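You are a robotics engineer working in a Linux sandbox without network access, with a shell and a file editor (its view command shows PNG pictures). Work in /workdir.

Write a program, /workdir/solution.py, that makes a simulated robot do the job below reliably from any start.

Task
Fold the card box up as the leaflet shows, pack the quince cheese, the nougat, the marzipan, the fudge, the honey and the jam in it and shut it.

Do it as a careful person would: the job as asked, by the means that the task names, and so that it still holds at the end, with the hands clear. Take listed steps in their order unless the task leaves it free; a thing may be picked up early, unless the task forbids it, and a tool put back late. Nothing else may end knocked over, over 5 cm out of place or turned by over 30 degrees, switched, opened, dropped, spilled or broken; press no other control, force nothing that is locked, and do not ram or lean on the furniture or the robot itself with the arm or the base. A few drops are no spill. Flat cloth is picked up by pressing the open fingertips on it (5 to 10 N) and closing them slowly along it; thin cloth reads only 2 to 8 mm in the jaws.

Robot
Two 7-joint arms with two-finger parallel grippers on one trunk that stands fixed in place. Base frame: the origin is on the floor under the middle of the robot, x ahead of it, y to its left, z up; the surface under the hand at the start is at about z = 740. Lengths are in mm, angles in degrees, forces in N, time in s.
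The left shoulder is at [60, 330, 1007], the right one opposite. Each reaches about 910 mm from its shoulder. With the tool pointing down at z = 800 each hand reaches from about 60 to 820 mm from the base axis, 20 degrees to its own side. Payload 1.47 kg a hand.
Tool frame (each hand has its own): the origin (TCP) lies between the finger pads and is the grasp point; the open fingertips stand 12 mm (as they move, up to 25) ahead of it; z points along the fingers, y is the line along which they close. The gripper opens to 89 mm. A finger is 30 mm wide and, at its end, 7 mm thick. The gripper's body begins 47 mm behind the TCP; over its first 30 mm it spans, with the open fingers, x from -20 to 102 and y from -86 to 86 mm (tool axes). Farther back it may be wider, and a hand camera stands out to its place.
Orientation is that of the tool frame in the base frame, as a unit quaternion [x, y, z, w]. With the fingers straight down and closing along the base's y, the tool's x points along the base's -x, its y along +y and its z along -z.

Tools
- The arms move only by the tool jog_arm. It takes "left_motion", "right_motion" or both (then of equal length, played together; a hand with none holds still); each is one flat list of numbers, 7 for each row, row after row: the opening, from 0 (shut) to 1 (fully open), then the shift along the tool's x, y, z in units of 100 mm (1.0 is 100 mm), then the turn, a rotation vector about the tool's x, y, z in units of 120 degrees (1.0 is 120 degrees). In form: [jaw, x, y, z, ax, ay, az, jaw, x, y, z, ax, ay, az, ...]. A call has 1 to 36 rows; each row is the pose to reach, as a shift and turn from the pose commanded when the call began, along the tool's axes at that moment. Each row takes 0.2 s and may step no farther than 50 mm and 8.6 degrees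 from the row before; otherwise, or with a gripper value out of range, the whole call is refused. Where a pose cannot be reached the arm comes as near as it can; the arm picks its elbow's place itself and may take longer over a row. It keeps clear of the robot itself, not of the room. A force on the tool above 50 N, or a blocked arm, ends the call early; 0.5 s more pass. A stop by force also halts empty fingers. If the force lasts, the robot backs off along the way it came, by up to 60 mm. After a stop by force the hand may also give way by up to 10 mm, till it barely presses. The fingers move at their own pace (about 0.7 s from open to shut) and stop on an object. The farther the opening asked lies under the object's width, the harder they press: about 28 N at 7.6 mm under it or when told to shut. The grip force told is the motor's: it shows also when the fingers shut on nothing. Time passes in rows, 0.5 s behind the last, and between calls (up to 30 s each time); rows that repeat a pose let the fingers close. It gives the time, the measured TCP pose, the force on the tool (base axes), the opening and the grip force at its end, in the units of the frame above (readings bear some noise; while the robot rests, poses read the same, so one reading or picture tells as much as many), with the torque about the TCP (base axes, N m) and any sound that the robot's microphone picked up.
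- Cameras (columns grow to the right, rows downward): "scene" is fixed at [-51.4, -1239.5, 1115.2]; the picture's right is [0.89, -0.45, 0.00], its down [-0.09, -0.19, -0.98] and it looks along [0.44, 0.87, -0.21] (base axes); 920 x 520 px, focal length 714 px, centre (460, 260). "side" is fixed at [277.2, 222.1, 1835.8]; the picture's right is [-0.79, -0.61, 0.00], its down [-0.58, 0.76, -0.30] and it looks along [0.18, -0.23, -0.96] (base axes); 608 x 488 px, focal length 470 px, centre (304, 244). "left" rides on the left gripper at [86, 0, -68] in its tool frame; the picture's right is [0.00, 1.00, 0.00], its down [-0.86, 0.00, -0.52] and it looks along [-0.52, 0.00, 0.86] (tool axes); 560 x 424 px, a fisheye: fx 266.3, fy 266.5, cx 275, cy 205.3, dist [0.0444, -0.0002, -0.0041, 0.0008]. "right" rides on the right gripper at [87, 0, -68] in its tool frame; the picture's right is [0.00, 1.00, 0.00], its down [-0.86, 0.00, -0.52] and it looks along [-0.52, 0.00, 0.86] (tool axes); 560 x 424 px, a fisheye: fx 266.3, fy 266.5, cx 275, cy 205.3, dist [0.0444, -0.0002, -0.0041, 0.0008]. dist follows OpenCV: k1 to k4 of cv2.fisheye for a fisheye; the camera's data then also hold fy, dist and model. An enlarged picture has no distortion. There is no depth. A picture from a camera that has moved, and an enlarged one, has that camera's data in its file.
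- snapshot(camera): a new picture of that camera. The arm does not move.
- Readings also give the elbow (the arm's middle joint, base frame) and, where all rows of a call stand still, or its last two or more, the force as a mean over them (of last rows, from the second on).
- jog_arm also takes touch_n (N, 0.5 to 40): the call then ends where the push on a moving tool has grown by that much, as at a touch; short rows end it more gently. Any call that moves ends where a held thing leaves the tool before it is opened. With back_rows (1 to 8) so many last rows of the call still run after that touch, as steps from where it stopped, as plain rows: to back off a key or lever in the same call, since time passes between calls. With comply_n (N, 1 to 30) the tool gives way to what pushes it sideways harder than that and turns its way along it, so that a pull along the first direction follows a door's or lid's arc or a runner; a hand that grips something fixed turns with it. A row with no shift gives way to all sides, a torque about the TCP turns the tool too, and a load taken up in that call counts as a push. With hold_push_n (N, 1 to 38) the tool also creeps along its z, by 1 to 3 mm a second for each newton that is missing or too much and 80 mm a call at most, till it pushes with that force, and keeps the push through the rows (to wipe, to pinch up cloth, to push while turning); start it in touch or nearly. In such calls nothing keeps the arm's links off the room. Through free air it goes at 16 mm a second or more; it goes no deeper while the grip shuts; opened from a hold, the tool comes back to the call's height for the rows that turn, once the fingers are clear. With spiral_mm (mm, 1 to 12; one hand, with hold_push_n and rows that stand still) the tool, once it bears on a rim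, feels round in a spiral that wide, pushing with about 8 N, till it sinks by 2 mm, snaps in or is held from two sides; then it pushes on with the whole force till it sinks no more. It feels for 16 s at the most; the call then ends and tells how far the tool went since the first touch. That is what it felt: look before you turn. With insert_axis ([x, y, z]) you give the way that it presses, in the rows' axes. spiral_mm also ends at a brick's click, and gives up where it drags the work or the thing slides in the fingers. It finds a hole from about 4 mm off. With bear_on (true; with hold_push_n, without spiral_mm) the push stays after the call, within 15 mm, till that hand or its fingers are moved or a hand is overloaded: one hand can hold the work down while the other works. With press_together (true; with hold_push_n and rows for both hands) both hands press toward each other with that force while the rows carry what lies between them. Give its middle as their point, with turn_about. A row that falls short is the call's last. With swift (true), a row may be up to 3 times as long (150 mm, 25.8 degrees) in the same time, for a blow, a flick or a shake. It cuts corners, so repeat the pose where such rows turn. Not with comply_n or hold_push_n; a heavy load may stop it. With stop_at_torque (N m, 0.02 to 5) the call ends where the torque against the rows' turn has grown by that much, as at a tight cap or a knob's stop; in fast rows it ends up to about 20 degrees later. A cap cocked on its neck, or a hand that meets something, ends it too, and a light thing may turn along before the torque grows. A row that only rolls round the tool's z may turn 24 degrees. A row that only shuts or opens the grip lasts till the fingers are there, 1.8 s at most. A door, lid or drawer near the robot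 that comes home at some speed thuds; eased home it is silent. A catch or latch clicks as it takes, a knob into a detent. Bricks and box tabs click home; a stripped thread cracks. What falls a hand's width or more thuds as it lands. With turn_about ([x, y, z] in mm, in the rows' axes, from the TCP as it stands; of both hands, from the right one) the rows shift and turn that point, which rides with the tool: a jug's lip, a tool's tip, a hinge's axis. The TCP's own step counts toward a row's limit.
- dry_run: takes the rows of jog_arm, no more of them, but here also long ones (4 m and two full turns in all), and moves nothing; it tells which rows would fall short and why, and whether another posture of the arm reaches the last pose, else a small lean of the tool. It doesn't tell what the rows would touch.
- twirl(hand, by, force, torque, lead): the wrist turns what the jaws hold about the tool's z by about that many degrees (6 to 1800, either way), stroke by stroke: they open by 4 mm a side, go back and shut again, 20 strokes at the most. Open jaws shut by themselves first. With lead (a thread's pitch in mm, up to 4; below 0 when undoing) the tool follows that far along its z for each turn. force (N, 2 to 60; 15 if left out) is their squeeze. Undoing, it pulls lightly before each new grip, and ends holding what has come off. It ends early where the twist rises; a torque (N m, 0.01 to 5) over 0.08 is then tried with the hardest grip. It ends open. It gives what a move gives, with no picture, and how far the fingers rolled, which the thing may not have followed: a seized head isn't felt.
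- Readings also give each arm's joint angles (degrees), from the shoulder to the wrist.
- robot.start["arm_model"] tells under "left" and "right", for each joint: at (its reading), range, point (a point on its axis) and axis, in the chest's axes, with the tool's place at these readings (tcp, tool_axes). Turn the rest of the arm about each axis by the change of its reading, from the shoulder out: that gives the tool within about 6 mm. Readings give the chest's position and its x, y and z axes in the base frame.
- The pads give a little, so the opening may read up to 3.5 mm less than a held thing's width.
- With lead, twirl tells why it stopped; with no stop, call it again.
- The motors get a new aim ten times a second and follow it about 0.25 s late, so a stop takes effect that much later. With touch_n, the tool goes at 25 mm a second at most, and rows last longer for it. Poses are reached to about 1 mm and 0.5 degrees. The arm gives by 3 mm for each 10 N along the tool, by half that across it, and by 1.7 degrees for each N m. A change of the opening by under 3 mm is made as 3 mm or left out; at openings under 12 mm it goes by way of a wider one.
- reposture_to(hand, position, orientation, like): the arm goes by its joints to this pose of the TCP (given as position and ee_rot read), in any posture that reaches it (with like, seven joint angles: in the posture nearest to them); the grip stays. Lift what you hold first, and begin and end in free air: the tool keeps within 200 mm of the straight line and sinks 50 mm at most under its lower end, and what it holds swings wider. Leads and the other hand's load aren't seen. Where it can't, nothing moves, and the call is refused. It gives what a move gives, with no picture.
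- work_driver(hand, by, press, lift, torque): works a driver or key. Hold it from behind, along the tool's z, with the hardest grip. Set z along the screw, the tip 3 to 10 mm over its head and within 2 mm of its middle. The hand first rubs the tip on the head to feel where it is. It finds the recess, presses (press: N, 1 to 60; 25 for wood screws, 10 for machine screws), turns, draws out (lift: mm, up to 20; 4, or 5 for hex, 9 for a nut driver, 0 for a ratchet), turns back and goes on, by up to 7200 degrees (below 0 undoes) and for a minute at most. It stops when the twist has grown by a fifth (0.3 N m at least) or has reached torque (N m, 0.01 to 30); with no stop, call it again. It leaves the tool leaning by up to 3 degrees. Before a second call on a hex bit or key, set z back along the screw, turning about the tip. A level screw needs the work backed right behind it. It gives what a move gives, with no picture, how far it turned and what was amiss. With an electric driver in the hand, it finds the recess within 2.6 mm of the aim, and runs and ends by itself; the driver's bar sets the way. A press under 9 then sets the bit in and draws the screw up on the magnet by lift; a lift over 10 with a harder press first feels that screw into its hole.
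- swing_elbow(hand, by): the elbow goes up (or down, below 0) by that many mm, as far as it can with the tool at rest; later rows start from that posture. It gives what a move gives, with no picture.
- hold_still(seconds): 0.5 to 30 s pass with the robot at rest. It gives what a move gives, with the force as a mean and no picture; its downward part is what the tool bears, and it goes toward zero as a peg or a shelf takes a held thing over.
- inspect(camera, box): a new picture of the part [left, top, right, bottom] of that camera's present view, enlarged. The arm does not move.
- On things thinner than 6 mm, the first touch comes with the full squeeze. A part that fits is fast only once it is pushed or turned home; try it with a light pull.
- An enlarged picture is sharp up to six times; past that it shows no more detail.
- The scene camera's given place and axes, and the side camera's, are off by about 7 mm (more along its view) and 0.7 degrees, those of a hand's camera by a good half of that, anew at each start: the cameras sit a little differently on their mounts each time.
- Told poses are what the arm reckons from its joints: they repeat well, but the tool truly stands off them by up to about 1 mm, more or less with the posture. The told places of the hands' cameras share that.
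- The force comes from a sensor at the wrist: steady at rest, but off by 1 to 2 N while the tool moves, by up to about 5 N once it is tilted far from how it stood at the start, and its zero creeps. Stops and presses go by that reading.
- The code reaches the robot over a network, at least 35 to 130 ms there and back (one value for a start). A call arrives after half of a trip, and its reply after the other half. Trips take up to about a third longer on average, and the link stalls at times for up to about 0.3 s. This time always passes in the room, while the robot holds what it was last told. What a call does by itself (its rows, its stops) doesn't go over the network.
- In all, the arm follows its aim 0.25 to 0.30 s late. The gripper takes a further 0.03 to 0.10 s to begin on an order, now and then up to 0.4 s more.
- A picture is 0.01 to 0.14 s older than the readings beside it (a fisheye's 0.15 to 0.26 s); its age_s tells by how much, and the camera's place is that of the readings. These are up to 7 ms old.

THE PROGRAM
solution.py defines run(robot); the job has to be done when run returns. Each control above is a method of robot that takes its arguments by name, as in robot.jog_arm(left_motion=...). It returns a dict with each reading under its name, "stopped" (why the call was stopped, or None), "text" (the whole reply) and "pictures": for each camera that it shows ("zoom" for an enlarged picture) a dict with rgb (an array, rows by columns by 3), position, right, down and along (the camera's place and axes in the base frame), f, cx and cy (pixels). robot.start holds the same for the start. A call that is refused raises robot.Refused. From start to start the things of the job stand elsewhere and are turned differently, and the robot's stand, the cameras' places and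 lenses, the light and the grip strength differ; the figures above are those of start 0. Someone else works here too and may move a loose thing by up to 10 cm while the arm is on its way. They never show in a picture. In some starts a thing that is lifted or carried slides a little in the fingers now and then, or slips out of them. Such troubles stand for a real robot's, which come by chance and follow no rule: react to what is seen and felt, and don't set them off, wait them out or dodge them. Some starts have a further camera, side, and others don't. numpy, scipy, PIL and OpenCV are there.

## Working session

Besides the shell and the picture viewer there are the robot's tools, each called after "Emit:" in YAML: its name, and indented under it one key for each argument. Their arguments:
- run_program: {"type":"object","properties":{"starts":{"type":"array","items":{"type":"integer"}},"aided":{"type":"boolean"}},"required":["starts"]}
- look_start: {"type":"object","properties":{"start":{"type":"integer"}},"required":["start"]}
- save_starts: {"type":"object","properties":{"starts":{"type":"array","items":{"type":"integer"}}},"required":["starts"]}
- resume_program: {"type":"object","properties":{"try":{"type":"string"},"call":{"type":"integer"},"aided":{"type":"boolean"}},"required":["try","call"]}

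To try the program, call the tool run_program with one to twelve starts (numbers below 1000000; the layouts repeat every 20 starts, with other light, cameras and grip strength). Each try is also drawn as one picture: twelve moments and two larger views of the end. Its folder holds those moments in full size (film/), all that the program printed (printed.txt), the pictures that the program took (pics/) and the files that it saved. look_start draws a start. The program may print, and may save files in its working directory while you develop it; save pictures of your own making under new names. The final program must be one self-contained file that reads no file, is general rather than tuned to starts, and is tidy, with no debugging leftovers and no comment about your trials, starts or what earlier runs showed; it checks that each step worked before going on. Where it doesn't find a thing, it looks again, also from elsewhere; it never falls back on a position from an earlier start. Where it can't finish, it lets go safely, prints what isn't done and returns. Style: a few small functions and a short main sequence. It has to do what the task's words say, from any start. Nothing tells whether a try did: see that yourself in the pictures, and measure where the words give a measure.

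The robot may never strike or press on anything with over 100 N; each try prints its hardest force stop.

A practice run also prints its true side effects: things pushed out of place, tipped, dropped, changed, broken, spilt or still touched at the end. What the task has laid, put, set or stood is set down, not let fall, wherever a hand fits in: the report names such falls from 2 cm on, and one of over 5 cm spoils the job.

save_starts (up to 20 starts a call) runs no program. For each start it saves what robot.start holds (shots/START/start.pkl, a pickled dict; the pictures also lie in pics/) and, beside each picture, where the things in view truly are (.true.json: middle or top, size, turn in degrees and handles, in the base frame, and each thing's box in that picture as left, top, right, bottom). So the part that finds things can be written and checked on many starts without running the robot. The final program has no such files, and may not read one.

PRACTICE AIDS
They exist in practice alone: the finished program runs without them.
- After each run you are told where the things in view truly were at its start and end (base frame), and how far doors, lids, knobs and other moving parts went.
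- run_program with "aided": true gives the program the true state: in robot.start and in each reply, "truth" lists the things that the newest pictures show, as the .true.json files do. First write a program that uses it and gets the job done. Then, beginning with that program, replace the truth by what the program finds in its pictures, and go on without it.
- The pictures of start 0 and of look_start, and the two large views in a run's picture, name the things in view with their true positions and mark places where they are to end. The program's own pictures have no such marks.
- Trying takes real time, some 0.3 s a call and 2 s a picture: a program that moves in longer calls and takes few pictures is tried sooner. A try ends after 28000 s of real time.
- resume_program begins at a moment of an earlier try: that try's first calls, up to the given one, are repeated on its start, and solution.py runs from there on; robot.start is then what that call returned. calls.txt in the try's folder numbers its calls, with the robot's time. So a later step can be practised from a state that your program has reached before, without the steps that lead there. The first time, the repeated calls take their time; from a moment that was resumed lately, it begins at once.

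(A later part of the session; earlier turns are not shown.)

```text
The box is folded, packed and shut.

start 81: the program ran to its end; ended at 1071 s after 546 calls; force stops 0; side effects: none; picture: runs/080_start81/film.png
truly, at the start (base frame, mm): card box middle [432.0, -59.0, 741.0], turned -3.0 degrees; quince cheese middle [472.0, 401.0, 750.0], turned 131.0 degrees; card box inside top [432.0, -58.0, 743.0], turned -3.0 degrees; nougat middle [265.0, 110.0, 749.0], turned -8.0 degrees; marzipan middle [678.0, 191.0, 749.0], turned -89.0 degrees; fudge middle [345.0, -472.0, 750.0], turned 120.0 degrees; honey middle [339.0, -341.0, 751.0], turned -175.0 degrees; jam middle [498.0, -430.0, 751.0], turned -40.0 degrees; card box inner wall middle [421.0, -234.0, 741.0], turned to -0.0 degrees (shut 90.0, open 0.0); card box wall top middle [423.0, -205.0, 741.0], turned to -0.0 degrees (shut 90.0, open 0.0); card box front wall middle [425.0, -177.0, 741.0], turned to -0.0 degrees (shut 90.0, open 0.0); card box back wall middle [439.0, 58.0, 741.0], turned to -0.0 degrees (shut 90.0, open 0.0); card box left front ear middle [293.0, -169.0, 741.0], turned to -0.0 degrees (shut 90.0, open 0.0); card box left back ear middle [307.0, 65.0, 741.0], turned to 0.0 degrees (shut 90.0, open 0.0); card box right front ear middle [557.0, -185.0, 741.0], turned to -0.0 degrees (shut 90.0, open 0.0); card box left side middle [300.0, -51.0, 741.0], turned to 0.0 degrees (shut 90.0, open 0.0)
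truly, at the end (base frame, mm): card box middle [390.0, 20.0, 741.0], turned -91.0 degrees; quince cheese middle [433.0, -32.0, 753.0], turned -2.0 degrees; card box inside top [391.0, 20.0, 743.0], turned -91.0 degrees; nougat middle [430.0, 25.0, 752.0], turned -91.0 degrees; marzipan middle [429.0, 75.0, 752.0], turned 89.0 degrees; fudge middle [351.0, 82.0, 753.0], turned 179.0 degrees; honey middle [351.0, 18.0, 754.0], turned -102.0 degrees; jam middle [350.0, -39.0, 754.0], turned -41.0 degrees; card box left lid wing middle [392.0, 123.0, 773.0], turned to 87.8 degrees (shut 90.0, open 0.0); card box left side middle [392.0, 127.0, 767.0], turned to 89.2 degrees (shut 90.0, open 0.0); card box right lid wing middle [389.0, -83.0, 773.0], turned to 87.9 degrees (shut 90.0, open 0.0); card box right side middle [388.0, -86.0, 767.0], turned to 89.8 degrees (shut 90.0, open 0.0); card box left back ear middle [476.0, 97.0, 767.0], turned to 96.6 degrees (shut 90.0, open 0.0); card box left front ear middle [303.0, 99.0, 767.0], turned to 89.6 degrees (shut 90.0, open 0.0); card box lid middle [394.0, 20.0, 792.0], turned to 89.3 degrees (shut 90.0, open 0.0); card box right front ear middle [300.0, -56.0, 767.0], turned to 89.6 degrees (shut 90.0, open 0.0)
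truly, parts that move: card box inner wall turns from 90 (shut) to 0 (open) degrees: -0 at the start, -0 to 108.6 on the way, 89 at the end; card box wall top turns from 90 (shut) to 0 (open) degrees: -0 at the start, -0 to 115.6 on the way, 90.2 at the end; card box front wall turns from 90 (shut) to 0 (open) degrees: -0 at the start, -0 to 90.1 on the way, 89.4 at the end; card box back wall turns from 90 (shut) to 0 (open) degrees: -0 at the start, -0.1 to 38.1 on the way, 38.1 at the end; card box left front ear turns from 90 (shut) to 0 (open) degrees: -0 at the start, -25.4 to 147.4 on the way, 89.6 at the end; card box left back ear turns from 90 (shut) to 0 (open) degrees: 0 at the start, -25.4 to 163.1 on the way, 96.6 at the end; card box right front ear turns from 90 (shut) to 0 (open) degrees: -0 at the start, -27.9 to 147.1 on the way, 89.6 at the end; card box left side turns from 90 (shut) to 0 (open) degrees: 0 at the start, 0 to 145.5 on the way, 89.2 at the end
The box is folded, packed and shut.

start 84: the program ran to its end; ended at 1148 s after 584 calls; force stops 0; side effects: none; picture: runs/080_start84/film.png
truly, at the start (base frame, mm): card box middle [466.0, -213.0, 741.0], turned 21.0 degrees; quince cheese middle [538.0, 416.0, 750.0], turned 67.0 degrees; card box inside top [465.0, -211.0, 743.0], turned 21.0 degrees; nougat middle [376.0, 282.0, 749.0], turned -29.0 degrees; marzipan middle [634.0, 63.0, 749.0], turned -160.0 degrees; fudge middle [372.0, -470.0, 750.0], turned 27.0 degrees; honey middle [481.0, -515.0, 751.0], turned 162.0 degrees; jam middle [586.0, -492.0, 751.0], turned -115.0 degrees; card box right lid wing middle [496.0, 48.0, 741.0], turned to 0.0 degrees (shut 90.0, open 0.0); card box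 left front ear middle [385.0, -370.0, 741.0], turned to -0.0 degrees (shut 90.0, open 0.0); card box inner wall middle [528.0, -376.0, 741.0], turned to -0.0 degrees (shut 90.0, open 0.0); card box right back ear middle [547.0, -57.0, 741.0], turned to 0.0 degrees (shut 90.0, open 0.0); card box lid middle [383.0, 1.0, 741.0], turned to -0.0 degrees (shut 90.0, open 0.0); card box lid flap middle [345.0, 101.0, 741.0], turned to 0.0 degrees (shut 90.0, open 0.0); card box wall top middle [518.0, -349.0, 741.0], turned to -0.0 degrees (shut 90.0, open 0.0); card box front wall middle [508.0, -323.0, 741.0], turned to -0.0 degrees (shut 90.0, open 0.0)
truly, at the end (base frame, mm): card box middle [391.0, 19.0, 741.0], turned -91.0 degrees; quince cheese middle [437.0, -32.0, 753.0], turned -1.0 degrees; card box inside top [393.0, 19.0, 743.0], turned -91.0 degrees; nougat middle [432.0, 25.0, 752.0], turned -91.0 degrees; marzipan middle [434.0, 75.0, 752.0], turned 89.0 degrees; fudge middle [353.0, 82.0, 753.0], turned 179.0 degrees; honey middle [352.0, 17.0, 754.0], turned -109.0 degrees; jam middle [352.0, -41.0, 754.0], turned -116.0 degrees; card box left lid wing middle [395.0, 122.0, 772.0], turned to 87.8 degrees (shut 90.0, open 0.0); card box left side middle [394.0, 126.0, 767.0], turned to 89.2 degrees (shut 90.0, open 0.0); card box right lid wing middle [389.0, -83.0, 772.0], turned to 87.9 degrees (shut 90.0, open 0.0); card box right side middle [388.0, -87.0, 767.0], turned to 89.4 degrees (shut 90.0, open 0.0); card box left front ear middle [305.0, 99.0, 767.0], turned to 89.6 degrees (shut 90.0, open 0.0); card box left back ear middle [477.0, 96.0, 767.0], turned to 97.3 degrees (shut 90.0, open 0.0); card box lid middle [395.0, 19.0, 792.0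], turned to 89.6 degrees (shut 90.0, open 0.0); card box right back ear middle [474.0, -61.0, 767.0], turned to 95.8 degrees (shut 90.0, open 0.0)
truly, parts that move: card box right lid wing turns from 90 (shut) to 0 (open) degrees: 0 at the start, 0 to 114.1 on the way, 87.9 at the end; card box left front ear turns from 90 (shut) to 0 (open) degrees: -0 at the start, -20.1 to 147.5 on the way, 89.6 at the end; card box inner wall turns from 90 (shut) to 0 (open) degrees: -0 at the start, -0 to 107.9 on the way, 91.3 at the end; card box right back ear turns from 90 (shut) to 0 (open) degrees: 0 at the start, -25.8 to 161.2 on the way, 95.8 at the end; card box lid turns from 90 (shut) to 0 (open) degrees: -0 at the start, -1.2 to 89.6 on the way, 89.6 at the end; card box lid flap turns from 90 (shut) to 0 (open) degrees: 0 at the start, 0 to 164.4 on the way, 97 at the end; card box wall top turns from 90 (shut) to 0 (open) degrees: -0 at the start, -0 to 115.4 on the way, 87.9 at the end; card box front wall turns from 90 (shut) to 0 (open) degrees: -0 at the start, -0 to 90.4 on the way, 89.4 at the end
The box is folded, packed and shut.

start 85: the program ran to its end; ended at 1190 s after 597 calls; force stops 0; side effects: none; picture: runs/080_start85/film.png
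truly, at the start (base frame, mm): card box middle [450.0, 12.0, 741.0], turned 14.0 degrees; quince cheese middle [478.0, 502.0, 750.0], turned -139.0 degrees; card box inside top [450.0, 14.0, 743.0], turned 14.0 degrees; nougat middle [647.0, 376.0, 749.0], turned -75.0 degrees; marzipan middle [287.0, 434.0, 749.0], turned 157.0 degrees; fudge middle [286.0, -250.0, 750.0], turned 86.0 degrees; honey middle [523.0, -245.0, 751.0], turned 121.0 degrees; jam middle [352.0, -273.0, 751.0], turned -8.0 degrees; card box front wall middle [478.0, -102.0, 741.0], turned to -0.0 degrees (shut 90.0, open 0.0); card box wall top middle [485.0, -130.0, 741.0], turned to -0.0 degrees (shut 90.0, open 0.0); card box inner wall middle [492.0, -158.0, 741.0], turned to -0.0 degrees (shut 90.0, open 0.0); card box left front ear middle [350.0, -134.0, 741.0], turned to -0.0 degrees (shut 90.0, open 0.0); card box left side middle [322.0, -19.0, 741.0], turned to 0.0 degrees (shut 90.0, open 0.0); card box right front ear middle [606.0, -71.0, 741.0], turned to -0.0 degrees (shut 90.0, open 0.0); card box lid middle [396.0, 235.0, 741.0], turned to 0.0 degrees (shut 90.0, open 0.0); card box right side middle [579.0, 43.0, 741.0], turned to 0.0 degrees (shut 90.0, open 0.0)
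truly, at the end (base frame, mm): card box middle [396.0, 23.0, 741.0], turned -91.0 degrees; quince cheese middle [442.0, -26.0, 753.0], turned -1.0 degrees; card box inside top [398.0, 23.0, 743.0], turned -91.0 degrees; nougat middle [435.0, 30.0, 752.0], turned 89.0 degrees; marzipan middle [437.0, 80.0, 752.0], turned 90.0 degrees; fudge middle [361.0, 86.0, 753.0], turned 179.0 degrees; jam middle [358.0, -36.0, 754.0], turned -80.0 degrees; card box left lid wing middle [399.0, 126.0, 772.0], turned to 87.9 degrees (shut 90.0, open 0.0); card box left side middle [398.0, 130.0, 767.0], turned to 89.5 degrees (shut 90.0, open 0.0); card box right lid wing middle [396.0, -80.0, 772.0], turned to 87.9 degrees (shut 90.0, open 0.0); card box right side middle [395.0, -84.0, 767.0], turned to 89.4 degrees (shut 90.0, open 0.0); card box left back ear middle [482.0, 100.0, 767.0], turned to 95.9 degrees (shut 90.0, open 0.0); card box left front ear middle [309.0, 102.0, 767.0], turned to 89.6 degrees (shut 90.0, open 0.0); card box lid middle [401.0, 23.0, 792.0], turned to 89.7 degrees (shut 90.0, open 0.0); card box right back ear middle [480.0, -56.0, 767.0], turned to 96.3 degrees (shut 90.0, open 0.0); card box right front ear middle [307.0, -53.0, 767.0], turned to 89.6 degrees (shut 90.0, open 0.0)
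truly, parts that move: card box front wall turns from 90 (shut) to 0 (open) degrees: -0 at the start, -0 to 90.3 on the way, 89.4 at the end; card box wall top turns from 90 (shut) to 0 (open) degrees: -0 at the start, -0 to 116 on the way, 87.9 at the end; card box inner wall turns from 90 (shut) to 0 (open) degrees: -0 at the start, -0 to 108.3 on the way, 91.3 at the end; card box left front ear turns from 90 (shut) to 0 (open) degrees: -0 at the start, -26.2 to 101.2 on the way, 89.6 at the end; card box left side turns from 90 (shut) to 0 (open) degrees: 0 at the start, 0 to 145.8 on the way, 89.5 at the end; card box right front ear turns from 90 (shut) to 0 (open) degrees: -0 at the start, -27.9 to 148.2 on the way, 89.6 at the end; card box lid turns from 90 (shut) to 0 (open) degrees: 0 at the start, -1 to 89.7 on the way, 89.7 at the end; card box right side turns from 90 (shut) to 0 (open) degrees: 0 at the start, 0 to 146.3 on the way, 89.4 at the end
Interrupted: stopped in row 10 (right hand): the held thing left the tool; the commanded pose is now the measured one
Interrupted: the nougat was not gripped squarely
The box is folded, packed and shut.

start 86: the program ran to its end; ended at 1122 s after 570 calls; force stops 0; side effects: none; picture: runs/080_start86/film.png
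truly, at the start (base frame, mm): card box middle [516.0, -27.0, 741.0], turned -3.0 degrees; quince cheese middle [394.0, 348.0, 750.0], turned 93.0 degrees; card box inside top [517.0, -25.0, 743.0], turned -3.0 degrees; nougat middle [577.0, 388.0, 749.0], turned 53.0 degrees; marzipan middle [466.0, 450.0, 749.0], turned 59.0 degrees; fudge middle [608.0, -274.0, 750.0], turned 93.0 degrees; honey middle [642.0, -428.0, 751.0], turned 145.0 degrees; jam middle [441.0, -488.0, 751.0], turned 16.0 degrees; card box lid middle [528.0, 202.0, 741.0], turned to 0.0 degrees (shut 90.0, open 0.0); card box back wall middle [523.0, 91.0, 741.0], turned to -0.0 degrees (shut 90.0, open 0.0); card box left lid wing middle [407.0, 212.0, 741.0], turned to 0.0 degrees (shut 90.0, open 0.0); card box left back ear middle [391.0, 97.0, 741.0], turned to 0.0 degrees (shut 90.0, open 0.0); card box lid flap middle [534.0, 310.0, 741.0], turned to 0.0 degrees (shut 90.0, open 0.0); card box right lid wing middle [650.0, 199.0, 741.0], turned to 0.0 degrees (shut 90.0, open 0.0); card box right back ear middle [654.0, 83.0, 741.0], turned to 0.0 degrees (shut 90.0, open 0.0); card box left side middle [384.0, -20.0, 741.0], turned to 0.0 degrees (shut 90.0, open 0.0)
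truly, at the end (base frame, mm): card box middle [421.0, 21.0, 741.0], turned -92.0 degrees; quince cheese middle [466.0, -31.0, 753.0], turned -2.0 degrees; card box inside top [423.0, 21.0, 743.0], turned -92.0 degrees; nougat middle [461.0, 27.0, 752.0], turned -92.0 degrees; marzipan middle [463.0, 76.0, 752.0], turned -92.0 degrees; fudge middle [383.0, 84.0, 753.0], turned 179.0 degrees; honey middle [382.0, 20.0, 754.0], turned -142.0 degrees; jam middle [381.0, -37.0, 754.0], turned 14.0 degrees; card box left lid wing middle [425.0, 124.0, 772.0], turned to 87.8 degrees (shut 90.0, open 0.0); card box left side middle [424.0, 128.0, 767.0], turned to 89.2 degrees (shut 90.0, open 0.0); card box right lid wing middle [419.0, -81.0, 772.0], turned to 87.9 degrees (shut 90.0, open 0.0); card box right side middle [417.0, -85.0, 767.0], turned to 89.5 degrees (shut 90.0, open 0.0); card box left front ear middle [335.0, 102.0, 767.0], turned to 89.6 degrees (shut 90.0, open 0.0); card box left back ear middle [508.0, 97.0, 767.0], turned to 97.3 degrees (shut 90.0, open 0.0); card box lid middle [425.0, 21.0, 792.0], turned to 89.6 degrees (shut 90.0, open 0.0); card box right back ear middle [504.0, -60.0, 767.0], turned to 95.5 degrees (shut 90.0, open 0.0)
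truly, parts that move: card box lid turns from 90 (shut) to 0 (open) degrees: 0 at the start, -1 to 89.6 on the way, 89.6 at the end; card box back wall turns from 90 (shut) to 0 (open) degrees: -0 at the start, -0.1 to 37.4 on the way, 37.4 at the end; card box left lid wing turns from 90 (shut) to 0 (open) degrees: 0 at the start, 0 to 110 on the way, 87.8 at the end; card box left back ear turns from 90 (shut) to 0 (open) degrees: 0 at the start, -22.1 to 164.1 on the way, 97.3 at the end; card box lid flap turns from 90 (shut) to 0 (open) degrees: 0 at the start, 0 to 164.1 on the way, 97 at the end; card box right lid wing turns from 90 (shut) to 0 (open) degrees: 0 at the start, 0 to 111.6 on the way, 87.9 at the end; card box right back ear turns from 90 (shut) to 0 (open) degrees: 0 at the start, -27.9 to 160.7 on the way, 95.5 at the end; card box left side turns from 90 (shut) to 0 (open) degrees: 0 at the start, 0 to 144.4 on the way, 89.2 at the end
Interrupted: stopped in row 2 (left hand): the held thing left the tool; the commanded pose is now the measured one
The box is folded, packed and shut.

start 89: the program ran to its end; ended at 1145 s after 576 calls; force stops 0; side effects: none; picture: runs/080_start89/film.png
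truly, at the start (base frame, mm): card box middle [516.0, 112.0, 741.0], turned -16.0 degrees; quince cheese middle [638.0, 530.0, 750.0], turned -63.0 degrees; card box inside top [517.0, 113.0, 743.0], turned -16.0 degrees; nougat middle [773.0, 389.0, 749.0], turned 51.0 degrees; marzipan middle [375.0, 366.0, 749.0], turned 43.0 degrees; fudge middle [544.0, -312.0, 750.0], turned -159.0 degrees; honey middle [524.0, -183.0, 751.0], turned 148.0 degrees; jam middle [613.0, -179.0, 751.0], turned -178.0 degrees; card box inner wall middle [467.0, -56.0, 741.0], turned to -0.0 degrees (shut 90.0, open 0.0); card box wall top middle [475.0, -28.0, 741.0], turned to -0.0 degrees (shut 90.0, open 0.0); card box left lid wing middle [465.0, 369.0, 741.0], turned to 0.0 degrees (shut 90.0, open 0.0); card box front wall middle [483.0, -1.0, 741.0], turned to -0.0 degrees (shut 90.0, open 0.0); card box left back ear middle [423.0, 261.0, 741.0], turned to 0.0 degrees (shut 90.0, open 0.0); card box right front ear middle [609.0, -38.0, 741.0], turned to -0.0 degrees (shut 90.0, open 0.0); card box lid middle [581.0, 332.0, 741.0], turned to 0.0 degrees (shut 90.0, open 0.0); card box back wall middle [549.0, 224.0, 741.0], turned to -0.0 degrees (shut 90.0, open 0.0)
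truly, at the end (base frame, mm): card box middle [421.0, 23.0, 741.0], turned -91.0 degrees; quince cheese middle [465.0, -27.0, 753.0], turned 179.0 degrees; card box inside top [423.0, 23.0, 743.0], turned -91.0 degrees; nougat middle [458.0, 29.0, 752.0], turned -91.0 degrees; marzipan middle [462.0, 79.0, 752.0], turned -91.0 degrees; fudge middle [383.0, 85.0, 753.0], turned 0.0 degrees; honey middle [381.0, 20.0, 754.0], turned 162.0 degrees; jam middle [382.0, -39.0, 754.0], turned 122.0 degrees; card box left lid wing middle [423.0, 126.0, 772.0], turned to 87.8 degrees (shut 90.0, open 0.0); card box left side middle [422.0, 130.0, 767.0], turned to 89.2 degrees (shut 90.0, open 0.0); card box right lid wing middle [421.0, -80.0, 772.0], turned to 87.9 degrees (shut 90.0, open 0.0); card box right side middle [420.0, -84.0, 767.0], turned to 89.8 degrees (shut 90.0, open 0.0); card box left front ear middle [334.0, 101.0, 767.0], turned to 89.6 degrees (shut 90.0, open 0.0); card box left back ear middle [506.0, 100.0, 767.0], turned to 97.5 degrees (shut 90.0, open 0.0); card box lid middle [425.0, 23.0, 792.0], turned to 89.6 degrees (shut 90.0, open 0.0); card box right back ear middle [506.0, -56.0, 767.0], turned to 94.7 degrees (shut 90.0, open 0.0)
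truly, parts that move: card box inner wall turns from 90 (shut) to 0 (open) degrees: -0 at the start, -0 to 107.6 on the way, 91.6 at the end; card box wall top turns from 90 (shut) to 0 (open) degrees: -0 at the start, -0 to 115.4 on the way, 87.6 at the end; card box left lid wing turns from 90 (shut) to 0 (open) degrees: 0 at the start, 0 to 110.3 on the way, 87.8 at the end; card box front wall turns from 90 (shut) to 0 (open) degrees: -0 at the start, -0 to 90.3 on the way, 89.4 at the end; card box left back ear turns from 90 (shut) to 0 (open) degrees: 0 at the start, -24 to 164.5 on the way, 97.5 at the end; card box right front ear turns from 90 (shut) to 0 (open) degrees: -0 at the start, -27.9 to 147.4 on the way, 89.6 at the end; card box lid turns from 90 (shut) to 0 (open) degrees: 0 at the start, -0.9 to 89.6 on the way, 89.6 at the end; card box back wall turns from 90 (shut) to 0 (open) degrees: -0 at the start, -0.1 to 76.6 on the way, 76.6 at the end
The box is folded, packed and shut.

start 91: the program ran to its end; ended at 1054 s after 529 calls; force stops 0; side effects: none; picture: runs/080_start91/film.png
truly, at the start (base frame, mm): card box middle [422.0, 18.0, 741.0], turned -1.0 degrees; quince cheese middle [314.0, 449.0, 750.0], turned 50.0 degrees; card box inside top [422.0, 19.0, 743.0], turned -1.0 degrees; nougat middle [455.0, 439.0, 749.0], turned 58.0 degrees; marzipan middle [617.0, 451.0, 749.0], turned -80.0 degrees; fudge middle [296.0, -303.0, 750.0], turned 82.0 degrees; honey middle [452.0, -295.0, 751.0], turned 9.0 degrees; jam middle [675.0, -236.0, 751.0], turned -145.0 degrees; card box lid middle [426.0, 247.0, 741.0], turned to 0.0 degrees (shut 90.0, open 0.0); card box left lid wing middle [304.0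, 252.0, 741.0], turned to 0.0 degrees (shut 90.0, open 0.0); card box front wall middle [420.0, -100.0, 741.0], turned to -0.0 degrees (shut 90.0, open 0.0); card box back wall middle [424.0, 135.0, 741.0], turned to -0.0 degrees (shut 90.0, open 0.0); card box wall top middle [420.0, -129.0, 741.0], turned to -0.0 degrees (shut 90.0, open 0.0); card box lid flap middle [427.0, 354.0, 741.0], turned to 0.0 degrees (shut 90.0, open 0.0); card box inner wall middle [419.0, -157.0, 741.0], turned to -0.0 degrees (shut 90.0, open 0.0); card box left front ear middle [288.0, -98.0, 741.0], turned to -0.0 degrees (shut 90.0, open 0.0)
truly, at the end (base frame, mm): card box middle [375.0, 22.0, 741.0], turned -90.0 degrees; quince cheese middle [420.0, -26.0, 753.0], turned 0.0 degrees; card box inside top [376.0, 22.0, 743.0], turned -90.0 degrees; nougat middle [413.0, 30.0, 752.0], turned -90.0 degrees; marzipan middle [413.0, 80.0, 752.0], turned 89.0 degrees; fudge middle [335.0, 85.0, 753.0], turned -180.0 degrees; jam middle [337.0, -37.0, 754.0], turned 155.0 degrees; card box left lid wing middle [376.0, 125.0, 773.0], turned to 87.8 degrees (shut 90.0, open 0.0); card box left side middle [375.0, 129.0, 767.0], turned to 89.2 degrees (shut 90.0, open 0.0); card box right lid wing middle [375.0, -81.0, 773.0], turned to 87.9 degrees (shut 90.0, open 0.0); card box right side middle [374.0, -85.0, 767.0], turned to 89.4 degrees (shut 90.0, open 0.0); card box left back ear middle [459.0, 101.0, 767.0], turned to 97.4 degrees (shut 90.0, open 0.0); card box left front ear middle [286.0, 100.0, 767.0], turned to 89.6 degrees (shut 90.0, open 0.0); card box lid middle [379.0, 22.0, 793.0], turned to 89.2 degrees (shut 90.0, open 0.0); card box right back ear middle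 [459.0, -56.0, 767.0], turned to 96.8 degrees (shut 90.0, open 0.0); card box right front ear middle [286.0, -55.0, 767.0], turned to 89.6 degrees (shut 90.0, open 0.0)
truly, parts that move: card box lid turns from 90 (shut) to 0 (open) degrees: 0 at the start, -1 to 89.2 on the way, 89.2 at the end; card box left lid wing turns from 90 (shut) to 0 (open) degrees: 0 at the start, 0 to 110 on the way, 87.8 at the end; card box front wall turns from 90 (shut) to 0 (open) degrees: -0 at the start, -0 to 90.5 on the way, 89.4 at the end; card box back wall turns from 90 (shut) to 0 (open) degrees: -0 at the start, -0.2 to 37.3 on the way, 37.2 at the end; card box wall top turns from 90 (shut) to 0 (open) degrees: -0 at the start, -0 to 116.1 on the way, 85.9 at the end; card box lid flap turns from 90 (shut) to 0 (open) degrees: 0 at the start, 0 to 163.3 on the way, 96.7 at the end; card box inner wall turns from 90 (shut) to 0 (open) degrees: -0 at the start, -0 to 109 on the way, 93.2 at the end; card box left front ear turns from 90 (shut) to 0 (open) degrees: -0 at the start, -26.7 to 147.8 on the way, 89.6 at the end
The box is folded, packed and shut.

start 92: the program ran to its end; ended at 1146 s after 562 calls; force stops 0; side effects: none; picture: runs/080_start92/film.png
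truly, at the start (base frame, mm): card box middle [454.0, -89.0, 741.0], turned 3.0 degrees; quince cheese middle [453.0, 378.0, 750.0], turned 92.0 degrees; card box inside top [454.0, -88.0, 743.0], turned 3.0 degrees; nougat middle [586.0, 395.0, 749.0], turned -114.0 degrees; marzipan middle [321.0, 329.0, 749.0], turned 149.0 degrees; fudge middle [345.0, -466.0, 750.0], turned 64.0 degrees; honey middle [506.0, -345.0, 751.0], turned 87.0 degrees; jam middle [404.0, -340.0, 751.0], turned 59.0 degrees; card box front wall middle [459.0, -206.0, 741.0], turned to -0.0 degrees (shut 90.0, open 0.0); card box wall top middle [460.0, -235.0, 741.0], turned to -0.0 degrees (shut 90.0, open 0.0); card box inner wall middle [462.0, -264.0, 741.0], turned to -0.0 degrees (shut 90.0, open 0.0); card box left front ear middle [327.0, -213.0, 741.0], turned to -0.0 degrees (shut 90.0, open 0.0); card box right front ear middle [591.0, -201.0, 741.0], turned to -0.0 degrees (shut 90.0, open 0.0); card box left side middle [322.0, -95.0, 741.0], turned to 0.0 degrees (shut 90.0, open 0.0); card box right side middle [586.0, -83.0, 741.0], turned to 0.0 degrees (shut 90.0, open 0.0); card box left lid wing middle [321.0, 138.0, 741.0], turned to 0.0 degrees (shut 90.0, open 0.0)
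truly, at the end (base frame, mm): card box middle [355.0, 23.0, 741.0], turned -91.0 degrees; quince cheese middle [399.0, -28.0, 753.0], turned -1.0 degrees; card box inside top [356.0, 23.0, 743.0], turned -91.0 degrees; marzipan middle [397.0, 80.0, 752.0], turned 90.0 degrees; fudge middle [318.0, 85.0, 753.0], turned 179.0 degrees; honey middle [317.0, 22.0, 754.0], turned 161.0 degrees; jam middle [317.0, -36.0, 754.0], turned 28.0 degrees; card box left lid wing middle [357.0, 126.0, 772.0], turned to 87.8 degrees (shut 90.0, open 0.0); card box left side middle [356.0, 130.0, 767.0], turned to 89.2 degrees (shut 90.0, open 0.0); card box right lid wing middle [354.0, -80.0, 772.0], turned to 87.9 degrees (shut 90.0, open 0.0); card box right side middle [353.0, -84.0, 767.0], turned to 89.8 degrees (shut 90.0, open 0.0); card box left front ear middle [267.0, 101.0, 767.0], turned to 89.6 degrees (shut 90.0, open 0.0); card box left back ear middle [440.0, 100.0, 767.0], turned to 97.1 degrees (shut 90.0, open 0.0); card box lid middle [359.0, 23.0, 792.0], turned to 89.3 degrees (shut 90.0, open 0.0); card box right back ear middle [438.0, -57.0, 767.0], turned to 98.1 degrees (shut 90.0, open 0.0); card box right front ear middle [265.0, -53.0, 767.0], turned to 89.6 degrees (shut 90.0, open 0.0)
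truly, parts that move: card box front wall turns from 90 (shut) to 0 (open) degrees: -0 at the start, -0 to 90.3 on the way, 89.4 at the end; card box wall top turns from 90 (shut) to 0 (open) degrees: -0 at the start, -0 to 115.2 on the way, 89.5 at the end; card box inner wall turns from 90 (shut) to 0 (open) degrees: -0 at the start, -0 to 108.3 on the way, 89.7 at the end; card box left front ear turns from 90 (shut) to 0 (open) degrees: -0 at the start, -22.7 to 147 on the way, 89.6 at the end; card box right front ear turns from 90 (shut) to 0 (open) degrees: -0 at the start, -27.9 to 148.3 on the way, 89.6 at the end; card box left side turns from 90 (shut) to 0 (open) degrees: 0 at the start, 0 to 144.5 on the way, 89.2 at the end; card box right side turns from 90 (shut) to 0 (open) degrees: 0 at the start, 0 to 146.4 on the way, 89.8 at the end; card box left lid wing turns from 90 (shut) to 0 (open) degrees: 0 at the start, 0 to 113.3 on the way, 87.8 at the end
The box is folded, packed and shut.

start 95: the program ran to its end; ended at 1178 s after 584 calls; force stops 0; side effects: none; picture: runs/080_start95/film.png
truly, at the start (base frame, mm): card box middle [449.0, -31.0, 741.0], turned 27.0 degrees; quince cheese middle [394.0, 385.0, 750.0], turned -39.0 degrees; card box inside top [449.0, -29.0, 743.0], turned 27.0 degrees; nougat middle [633.0, 298.0, 749.0], turned -1.0 degrees; marzipan middle [645.0, 45.0, 749.0], turned 27.0 degrees; fudge middle [544.0, -414.0, 750.0], turned 51.0 degrees; honey middle [373.0, -487.0, 751.0], turned -94.0 degrees; jam middle [686.0, -271.0, 751.0], turned -165.0 degrees; card box back wall middle [396.0, 74.0, 741.0], turned to -0.0 degrees (shut 90.0, open 0.0); card box right back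 ear middle [514.0, 133.0, 741.0], turned to 0.0 degrees (shut 90.0, open 0.0); card box lid middle [345.0, 174.0, 741.0], turned to -0.0 degrees (shut 90.0, open 0.0); card box right side middle [567.0, 29.0, 741.0], turned to 0.0 degrees (shut 90.0, open 0.0); card box right lid wing middle [452.0, 232.0, 741.0], turned to 0.0 degrees (shut 90.0, open 0.0); card box left back ear middle [279.0, 13.0, 741.0], turned to 0.0 degrees (shut 90.0, open 0.0); card box left lid wing middle [235.0, 121.0, 741.0], turned to 0.0 degrees (shut 90.0, open 0.0); card box left side middle [332.0, -91.0, 741.0], turned to 0.0 degrees (shut 90.0, open 0.0)
truly, at the end (base frame, mm): card box middle [397.0, 22.0, 741.0], turned -90.0 degrees; quince cheese middle [445.0, -27.0, 753.0], turned -180.0 degrees; card box inside top [399.0, 22.0, 743.0], turned -90.0 degrees; nougat middle [439.0, 30.0, 752.0], turned -90.0 degrees; marzipan middle [438.0, 79.0, 752.0], turned -90.0 degrees; fudge middle [360.0, 85.0, 753.0], turned -180.0 degrees; honey middle [360.0, 20.0, 754.0], turned -4.0 degrees; jam middle [360.0, -38.0, 754.0], turned 136.0 degrees; card box left lid wing middle [398.0, 125.0, 773.0], turned to 87.8 degrees (shut 90.0, open 0.0); card box left side middle [397.0, 129.0, 767.0], turned to 89.2 degrees (shut 90.0, open 0.0); card box right lid wing middle [397.0, -80.0, 773.0], turned to 87.9 degrees (shut 90.0, open 0.0); card box right side middle [396.0, -84.0, 767.0], turned to 89.4 degrees (shut 90.0, open 0.0); card box left back ear middle [482.0, 100.0, 767.0], turned to 95.9 degrees (shut 90.0, open 0.0); card box left front ear middle [309.0, 100.0, 767.0], turned to 89.6 degrees (shut 90.0, open 0.0); card box lid middle [401.0, 22.0, 793.0], turned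 to 89.2 degrees (shut 90.0, open 0.0); card box right back ear middle [482.0, -56.0, 767.0], turned to 95.7 degrees (shut 90.0, open 0.0)
truly, parts that move: card box back wall turns from 90 (shut) to 0 (open) degrees: -0 at the start, -0.1 to 36.6 on the way, 36.6 at the end; card box right back ear turns from 90 (shut) to 0 (open) degrees: 0 at the start, -22.2 to 161.2 on the way, 95.7 at the end; card box lid turns from 90 (shut) to 0 (open) degrees: -0 at the start, -1.2 to 89.2 on the way, 89.2 at the end; card box right side turns from 90 (shut) to 0 (open) degrees: 0 at the start, 0 to 144.2 on the way, 89.4 at the end; card box right lid wing turns from 90 (shut) to 0 (open) degrees: 0 at the start, 0 to 111.7 on the way, 87.9 at the end; card box left back ear turns from 90 (shut) to 0 (open) degrees: 0 at the start, -22.3 to 163 on the way, 95.9 at the end; card box left lid wing turns from 90 (shut) to 0 (open) degrees: 0 at the start, 0 to 111.5 on the way, 87.8 at the end; card box left side turns from 90 (shut) to 0 (open) degrees: 0 at the start, 0 to 144.4 on the way, 89.2 at the end
The box is folded, packed and shut.

start 99: the program ran to its end; ended at 1224 s after 616 calls; force stops 0; side effects: none; picture: runs/080_start99/film.png
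truly, at the start (base frame, mm): card box middle [609.0, -163.0, 741.0], turned 35.0 degrees; quince cheese middle [497.0, 241.0, 750.0], turned -143.0 degrees; card box inside top [608.0, -161.0, 743.0], turned 35.0 degrees; nougat middle [557.0, 365.0, 749.0], turned 151.0 degrees; marzipan middle [719.0, 207.0, 749.0], turned -9.0 degrees; fudge middle [425.0, -330.0, 750.0], turned -88.0 degrees; honey middle [744.0, -416.0, 751.0], turned -162.0 degrees; jam middle [553.0, -427.0, 751.0], turned 103.0 degrees; card box lid flap middle [415.0, 112.0, 741.0], turned to 0.0 degrees (shut 90.0, open 0.0); card box lid middle [477.0, 24.0, 741.0], turned to -0.0 degrees (shut 90.0, open 0.0); card box right lid wing middle [575.0, 98.0, 741.0], turned to 0.0 degrees (shut 90.0, open 0.0); card box back wall middle [542.0, -67.0, 741.0], turned to -0.0 degrees (shut 90.0, open 0.0); card box left lid wing middle [376.0, -43.0, 741.0], turned to 0.0 degrees (shut 90.0, open 0.0); card box right back ear middle [650.0, 9.0, 741.0], turned to 0.0 degrees (shut 90.0, open 0.0); card box left side middle [502.0, -239.0, 741.0], turned to 0.0 degrees (shut 90.0, open 0.0); card box left back ear middle [434.0, -144.0, 741.0], turned to 0.0 degrees (shut 90.0, open 0.0)
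truly, at the end (base frame, mm): card box middle [438.0, 20.0, 741.0], turned -91.0 degrees; quince cheese middle [481.0, -33.0, 753.0], turned 179.0 degrees; card box inside top [440.0, 20.0, 743.0], turned -91.0 degrees; nougat middle [477.0, 25.0, 752.0], turned 89.0 degrees; marzipan middle [478.0, 75.0, 752.0], turned -91.0 degrees; fudge middle [399.0, 82.0, 753.0], turned -1.0 degrees; honey middle [398.0, 17.0, 754.0], turned -103.0 degrees; card box left lid wing middle [441.0, 123.0, 772.0], turned to 88.0 degrees (shut 90.0, open 0.0); card box left side middle [440.0, 127.0, 767.0], turned to 89.9 degrees (shut 90.0, open 0.0); card box right lid wing middle [437.0, -83.0, 772.0], turned to 88.2 degrees (shut 90.0, open 0.0); card box right side middle [436.0, -86.0, 767.0], turned to 90.9 degrees (shut 90.0, open 0.0); card box left front ear middle [351.0, 99.0, 767.0], turned to 89.6 degrees (shut 90.0, open 0.0); card box left back ear middle [523.0, 97.0, 767.0], turned to 100.7 degrees (shut 90.0, open 0.0); card box lid middle [443.0, 20.0, 792.0], turned to 89.4 degrees (shut 90.0, open 0.0); card box right back ear middle [522.0, -59.0, 767.0], turned to 95.4 degrees (shut 90.0, open 0.0); card box right front ear middle [349.0, -55.0, 767.0], turned to 89.6 degrees (shut 90.0, open 0.0)
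truly, parts that move: card box lid flap turns from 90 (shut) to 0 (open) degrees: 0 at the start, 0 to 164.9 on the way, 97.3 at the end; card box lid turns from 90 (shut) to 0 (open) degrees: -0 at the start, -0.9 to 89.4 on the way, 89.4 at the end; card box right lid wing turns from 90 (shut) to 0 (open) degrees: 0 at the start, 0 to 111.2 on the way, 88.2 at the end; card box back wall turns from 90 (shut) to 0 (open) degrees: -0 at the start, -0.1 to 80.1 on the way, 80.1 at the end; card box left lid wing turns from 90 (shut) to 0 (open) degrees: 0 at the start, 0 to 109.9 on the way, 88 at the end; card box right back ear turns from 90 (shut) to 0 (open) degrees: 0 at the start, -23.5 to 160.6 on the way, 95.4 at the end; card box left side turns from 90 (shut) to 0 (open) degrees: 0 at the start, 0 to 144.8 on the way, 89.9 at the end; card box left back ear turns from 90 (shut) to 0 (open) degrees: 0 at the start, -23.7 to 170.6 on the way, 100.7 at the end
Interrupted: the quince cheese was not gripped squarely
The box is folded, packed and shut.
```

```bash
cd /workdir; cp -r src tmp/src_080; cp solution.py tmp/sol_080_dev.py; grep -B9 -A14 "passed its" runs/080_start98/log.txt | cut -c1-230 | head -50; dev/sum 080 6 | cut -c1-260 | grep -vE "^(SURVEY|PRINT The|[0-9]+$)"
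```

```text
LOOK #201 0.86 box(370.9,-1.9,739.1)y0.7 err(0.1,-0.1) Rfe=83/83
#202 t397 pin_down:772 T | (371,-2)y1  | L:w0 R:w0 
#203 t399 pin_down:773 | (371,-2)y1  | L:w0 R:w0 
#204 t400 pin_down:774 | (371,-2)y1  | L:F(0,-1,16)w0 R:w0 
#205 t401 pin_down:776 | (371,-2)y1  | L:F(-2,-0,25)w0 R:w0 
#206 t402 pin_down:778 | (371,-2)y1  | L:F(-1,-2,27)w0 R:w0 
#207 t405 fold_ear:866 T | (371,-2)y1  | L:F(-1,-2,26)w0 R:w0 
#208 t406 fold_ear:867 | (371,-2)y1  | L:F(-0,-2,27)w0 R:w0 
#209 t411 fold_ear:868 | (371,-2)y1 Lfe=87 Ls=74 | L:F(-0,-2,27)w0 R:w38 
#210 t412 fold_ear:870 | (371,12)y-3 Ls=89 | L:e(1,0,2)F(1,1,3)w0 R:w22 stopped in row 5 (left hand): the force on the tool passed its limit a
PRINT Interrupted: stopped in row 5 (left hand): the force on the tool passed its limit at 50 N (the readings are from after the stop); the commanded pose is now the measured one
#212 t414 withdraw:628 | (371,12)y-3  | L:F(-0,1,19)w0 R:w22 
#213 t415 rest:621 | (371,12)y-3 Lfe=49 Ls=82 | L:F(-0,1,18)w0 R:w22 
#215 t420 rest:622 | (371,12)y-3  | L:F(-0,1,18)w0 R:w0 
#215 t420 rest:622 T | (371,12)y-3  | L:F(-0,1,18)w0 R:w0 
#216 t421 rest:621 | (371,12)y-3  | L:w0 R:w0 
#217 t424 rest:622 T | (371,12)y-3  | L:w0 R:w0 
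LOOK #221 0.86 box(370.8,12.0,739.1)y-3.5 err(0.2,0.1) Lfe=41
#222 t431 pin_down:772 T | (371,12)y-3  | L:w0 R:w0 
#223 t433 pin_down:773 | (371,12)y-3  | L:w0 R:w0 
#224 t434 pin_down:774 | (371,12)y-3  | L:F(1,0,15)w0 R:w0 
#225 t435 pin_down:776 | (371,12)y-3  | L:F(-0,-1,24)w0 R:w0 
#226 t436 pin_down:778 | (371,12)y-3  | L:F(0,-0,28)w0 R:w0 
#227 t438 fold_ear:866 T | (371,12)y-3  | L:F(-0,0,29)w0 R:w0 
#228 t439 fold_ear:867 | (371,12)y-3  | L:F(-1,-0,29)w0 R:w0 
== 080_start80
PRINT Interrupted: the nougat was not gripped squarely
[0.71 Rs=86][0.69 Ls=80][0.72 Rfe=96][0.74 Lfe=81/83][0.73 wt=77/65][0.76 wt=90/81 fw=93/90 iw=90/98][0.74 Rbe=95][0.78 Lbe=93][0.75 Rw=64][0.74 Lw=53][0.73 flap=146/99][0.65 bw=39 lid=6/6][0.81 bw=34 lid=8][0.76 Rw=90/88 Lw=90/88 bw=86 lid=84/89]
#555 t1069 shut_lid:1322 | (443,22)y-91  | L:w55 R:w55 
#561 t1083 shut_lid:1330 | (438,22)y-90  | L:w76 R:w74 
== 080_start81
[0.90 Rs=86][0.82 Ls=85][0.85 Rfe=80/82][0.90 Lfe=87/82][0.88 wt=149/65][0.82 wt=90/82 fw=114/90 iw=90/97][0.93 Rbe=95][0.96 Lbe=95][0.87 Rw=60][0.89 Lw=59][0.90 flap=131/98][0.84 bw=42 lid=4/6][0.84 bw=37 lid=6][0.94 Rw=90/88 Lw=90/88 bw=90 lid=86/89]
#525 t1025 shut_lid:1322 | (393,21)y-91  | L:w54 R:F(-1,1,-1
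#531 t1038 shut_lid:1330 | (390,20)y-91  | L:w75 R:w74 
== 080_start84
[0.74 Rs=85][0.73 Ls=79][0.73 Rfe=88][0.78 Lfe=85/83][0.75 wt=71/65][0.77 wt=89/62 fw=52/52 iw=90/54][0.82 wt=90/81 fw=91/90 iw=90/98][0.79 Rbe=95][0.83 Lbe=93][0.78 Rw=61][0.82 Lw=53][0.79 flap=127/98][0.71 bw=41 lid=5/6][0.90 bw=36 lid=7][0.81 Rw=90/88 Lw=90
#561 t1100 shut_lid:1322 | (397,20)y-91  | L:w55 R:F(-2,-2,2
#567 t1113 shut_lid:1330 | (391,19)y-91  | L:w74 R:F(-2,-1,1
== 080_start85
PRINT Interrupted: stopped in row 10 (right hand): the held thing left the tool; the commanded pose is now the measured one
PRINT Interrupted: the nougat was not gripped squarely
[0.81 Rs=86][0.70 Ls=86][0.77 Rfe=85][0.80 Lfe=59][0.78 wt=73/66][0.66 wt=90/81 fw=90/90 iw=90/98][0.80 Rbe=96][0.89 Lbe=95][0.95 Rw=62][0.87 Lw=61][0.93 flap=123/98][0.93 bw=38 lid=7/6][0.75 bw=35 lid=7][0.90 Rw=90/88 Lw=90/88 bw=91 lid=90/89]
#576 t1144 shut_lid:1322 | (399,23)y-91  | L:F(1,2,0)w55 R:w
#582 t1157 shut_lid:1330 | (396,23)y-91  | L:w74 R:w74 
== 080_start86
PRINT Interrupted: stopped in row 2 (left hand): the held thing left the tool; the commanded pose is now the measured one
[0.72 Rs=87][0.69 Ls=77][0.71 Rfe=91/82][0.76 Lfe=89][0.73 wt=70/66][0.75 wt=90/82 fw=109/90 iw=90/97][0.78 Rbe=93][0.79 Lbe=95][0.78 Rw=60][0.76 Lw=53][0.72 flap=125/97][0.72 bw=40 lid=6/6][0.73 bw=34 lid=10][0.75 Rw=90/88 Lw=90/88 bw=87 lid=92/88]
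#547 t1076 shut_lid:1322 | (428,21)y-91  | L:F(-0,0,-2)w55 R
#553 t1088 shut_lid:1330 | (421,21)y-92  | L:w74 R:w74 
== 080_start89
[0.68 Rs=86][0.70 Ls=77][0.67 Rfe=94][0.70 Lfe=65][0.64 wt=134/65][0.73 wt=90/81 fw=113/90 iw=90/98][0.74 Rbe=93][0.76 Lbe=95/98][0.60 Rw=65][0.62 Lw=50][0.68 flap=120/97][0.53 bw=46 lid=-3/6][0.63 bw=39 lid=3][0.72 Rw=90/88 Lw=90/88 bw=85 lid=62/89]
#553 t1097 shut_lid:1322 | (423,23)y-91  | L:w55 R:F(2,1,-1)
#559 t1110 shut_lid:1330 | (421,23)y-91  | L:w74 R:F(1,1,-1)
== 080_start91
[0.92 Rs=87][0.84 Ls=86][0.88 Rfe=90][0.92 Lfe=96][0.90 wt=70/66][0.81 wt=90/72 fw=93/89 iw=90/101][0.94 Rbe=95][0.98 Lbe=95][0.95 Rw=63][0.94 Lw=60][0.95 flap=107/97][0.78 bw=41 lid=5/6][0.85 bw=35 lid=7][0.95 Rw=90/88 Lw=90/88 bw=90 lid=89/88]
#508 t1007 shut_lid:1322 | (376,22)y-91  | L:F(-1,2,-1)w55 R
#514 t1021 shut_lid:1330 | (375,22)y-90  | L:w75 R:w76 
== 080_start92
[0.87 Rs=87][0.81 Ls=85][0.85 Rfe=86/83][0.90 Lfe=89/82][0.88 wt=74/65][0.80 wt=90/82 fw=93/90 iw=90/97][0.93 Rbe=95][0.96 Lbe=95][0.96 Rw=60][0.95 Lw=61][0.95 flap=127/97][0.90 bw=33 lid=12/6][0.83 bw=35 lid=7][0.95 Rw=90/88 Lw=90/88 bw=91 lid=88/89]
#539 t1098 shut_lid:1322 | (363,22)y-91  | L:w56 R:w55 
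#545 t1112 shut_lid:1330 | (355,23)y-91  | L:w74 R:w74 
== 080_start95
[0.73 Rs=85][0.73 Ls=85][0.79 Rfe=83][0.75 Lfe=66][0.74 wt=75/66][0.79 wt=90/82 fw=125/90 iw=90/97][0.85 Rbe=93][0.88 Lbe=95][0.75 Rw=61][0.81 Lw=52][0.76 flap=107/97][0.55 bw=41 lid=5/6][0.77 bw=35 lid=8][0.91 Rw=90/88 Lw=90/88 bw=91 lid=90/89]
#563 t1130 shut_lid:1322 | (399,22)y-91  | L:w55 R:w55 
#569 t1144 shut_lid:1330 | (397,22)y-90  | L:w74 R:F(-0,1,1)
== 080_start96
PRINT Interrupted: the nougat was not gripped squarely
PRINT Interrupted: stopped in row 6 (left hand): the held thing left the tool; the commanded pose is now the measured one
PRINT Interrupted: stopped in row 2 (right hand): the held thing left the tool; the commanded pose is now the measured one
[0.75 Rs=86][0.76 Ls=81][0.76 Rfe=87/82][0.81 Lfe=68][0.79 wt=69/64][0.81 wt=90/81 fw=94/90 iw=90/98][0.85 Rbe=66][0.88 Lbe=95/96][0.82 Rw=60][0.84 Lw=54][0.82 flap=102/96][0.68 bw=39 lid=6/6][0.82 bw=33 lid=9][0.89 Rw=90/88 Lw=90/88 bw=92 lid=90/89]
#591 t1130 shut_lid:1322 | (398,21)y-91  | L:w55 R:w55 
#597 t1143 shut_lid:1330 | (397,22)y-91  | L:w75 R:w74 
== 080_start98
PRINT Interrupted: the quince cheese was not gripped squarely
#91 t167 pick:1146 | (370,-184)y6  | L:w46 j4=175 R:w0 
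#92 t168 pick:1148 | (370,-184)y6  | L:w29 j4=175 R:w0 
#210 t412 fold_ear:870 | (371,12)y-3 Ls=89 | L:e(1,0,2)F(1,1,3)w0 R:w22 stopped in row 5 (left hand): the force on the tool passed its limit a
PRINT Interrupted: stopped in row 5 (left hand): the force on the tool passed its limit at 50 N (the readings are from after the stop); the commanded pose is now the measured one
[0.89 Rs=86][0.80 Ls=85][0.86 Rfe=83/83][0.86 Lfe=41][0.91 Lfe=89][0.87 wt=136/66][0.88 wt=90/81 fw=132/90 iw=90][0.95 Rbe=94/98][0.97 Lbe=95/99][0.89 Rw=63][0.91 Lw=59][0.89 flap=106/98][0.73 bw=42 lid=5/6][0.69 bw=37 lid=8][0.94 Rw=90/88 Lw=90/88 bw=86 lid=9
#607 t1206 shut_lid:1322 | (280,24)y-91  | L:w55 R:w55 
#613 t1221 shut_lid:1330 | (277,24)y-91  | L:w76 R:w73 
== 080_start99
PRINT Interrupted: the quince cheese was not gripped squarely
#595 t1182 shut_lid:1324 | (451,21)y-91 TILT3 bw=80 Lw=101 lid=9 Rw=97 | L:e(1,3,-0)F(1,4,-1)w36 R:e(0,-3,-0)F(-1,-5,-2)w36 
[0.68 Rs=86][0.65 Ls=80][0.64 Rfe=83][0.69 Lfe=60/55][0.68 wt=69/65][0.70 wt=90/81 fw=91/90 iw=90/98][0.73 Rbe=92][0.76 Lbe=95][0.77 Rw=60][0.77 Lw=50][0.69 flap=86/98][0.67 flap=105/99][0.60 bw=40 lid=5/6][0.72 bw=35 lid=9][0.76 Rw=90/88 Lw=90/88 bw=86 lid=91
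#593 t1176 shut_lid:1322 | (449,21)y-91  | L:w56 R:F(-1,0,-1
#599 t1190 shut_lid:1330 | (438,20)y-91  | L:w74 R:w74 
```

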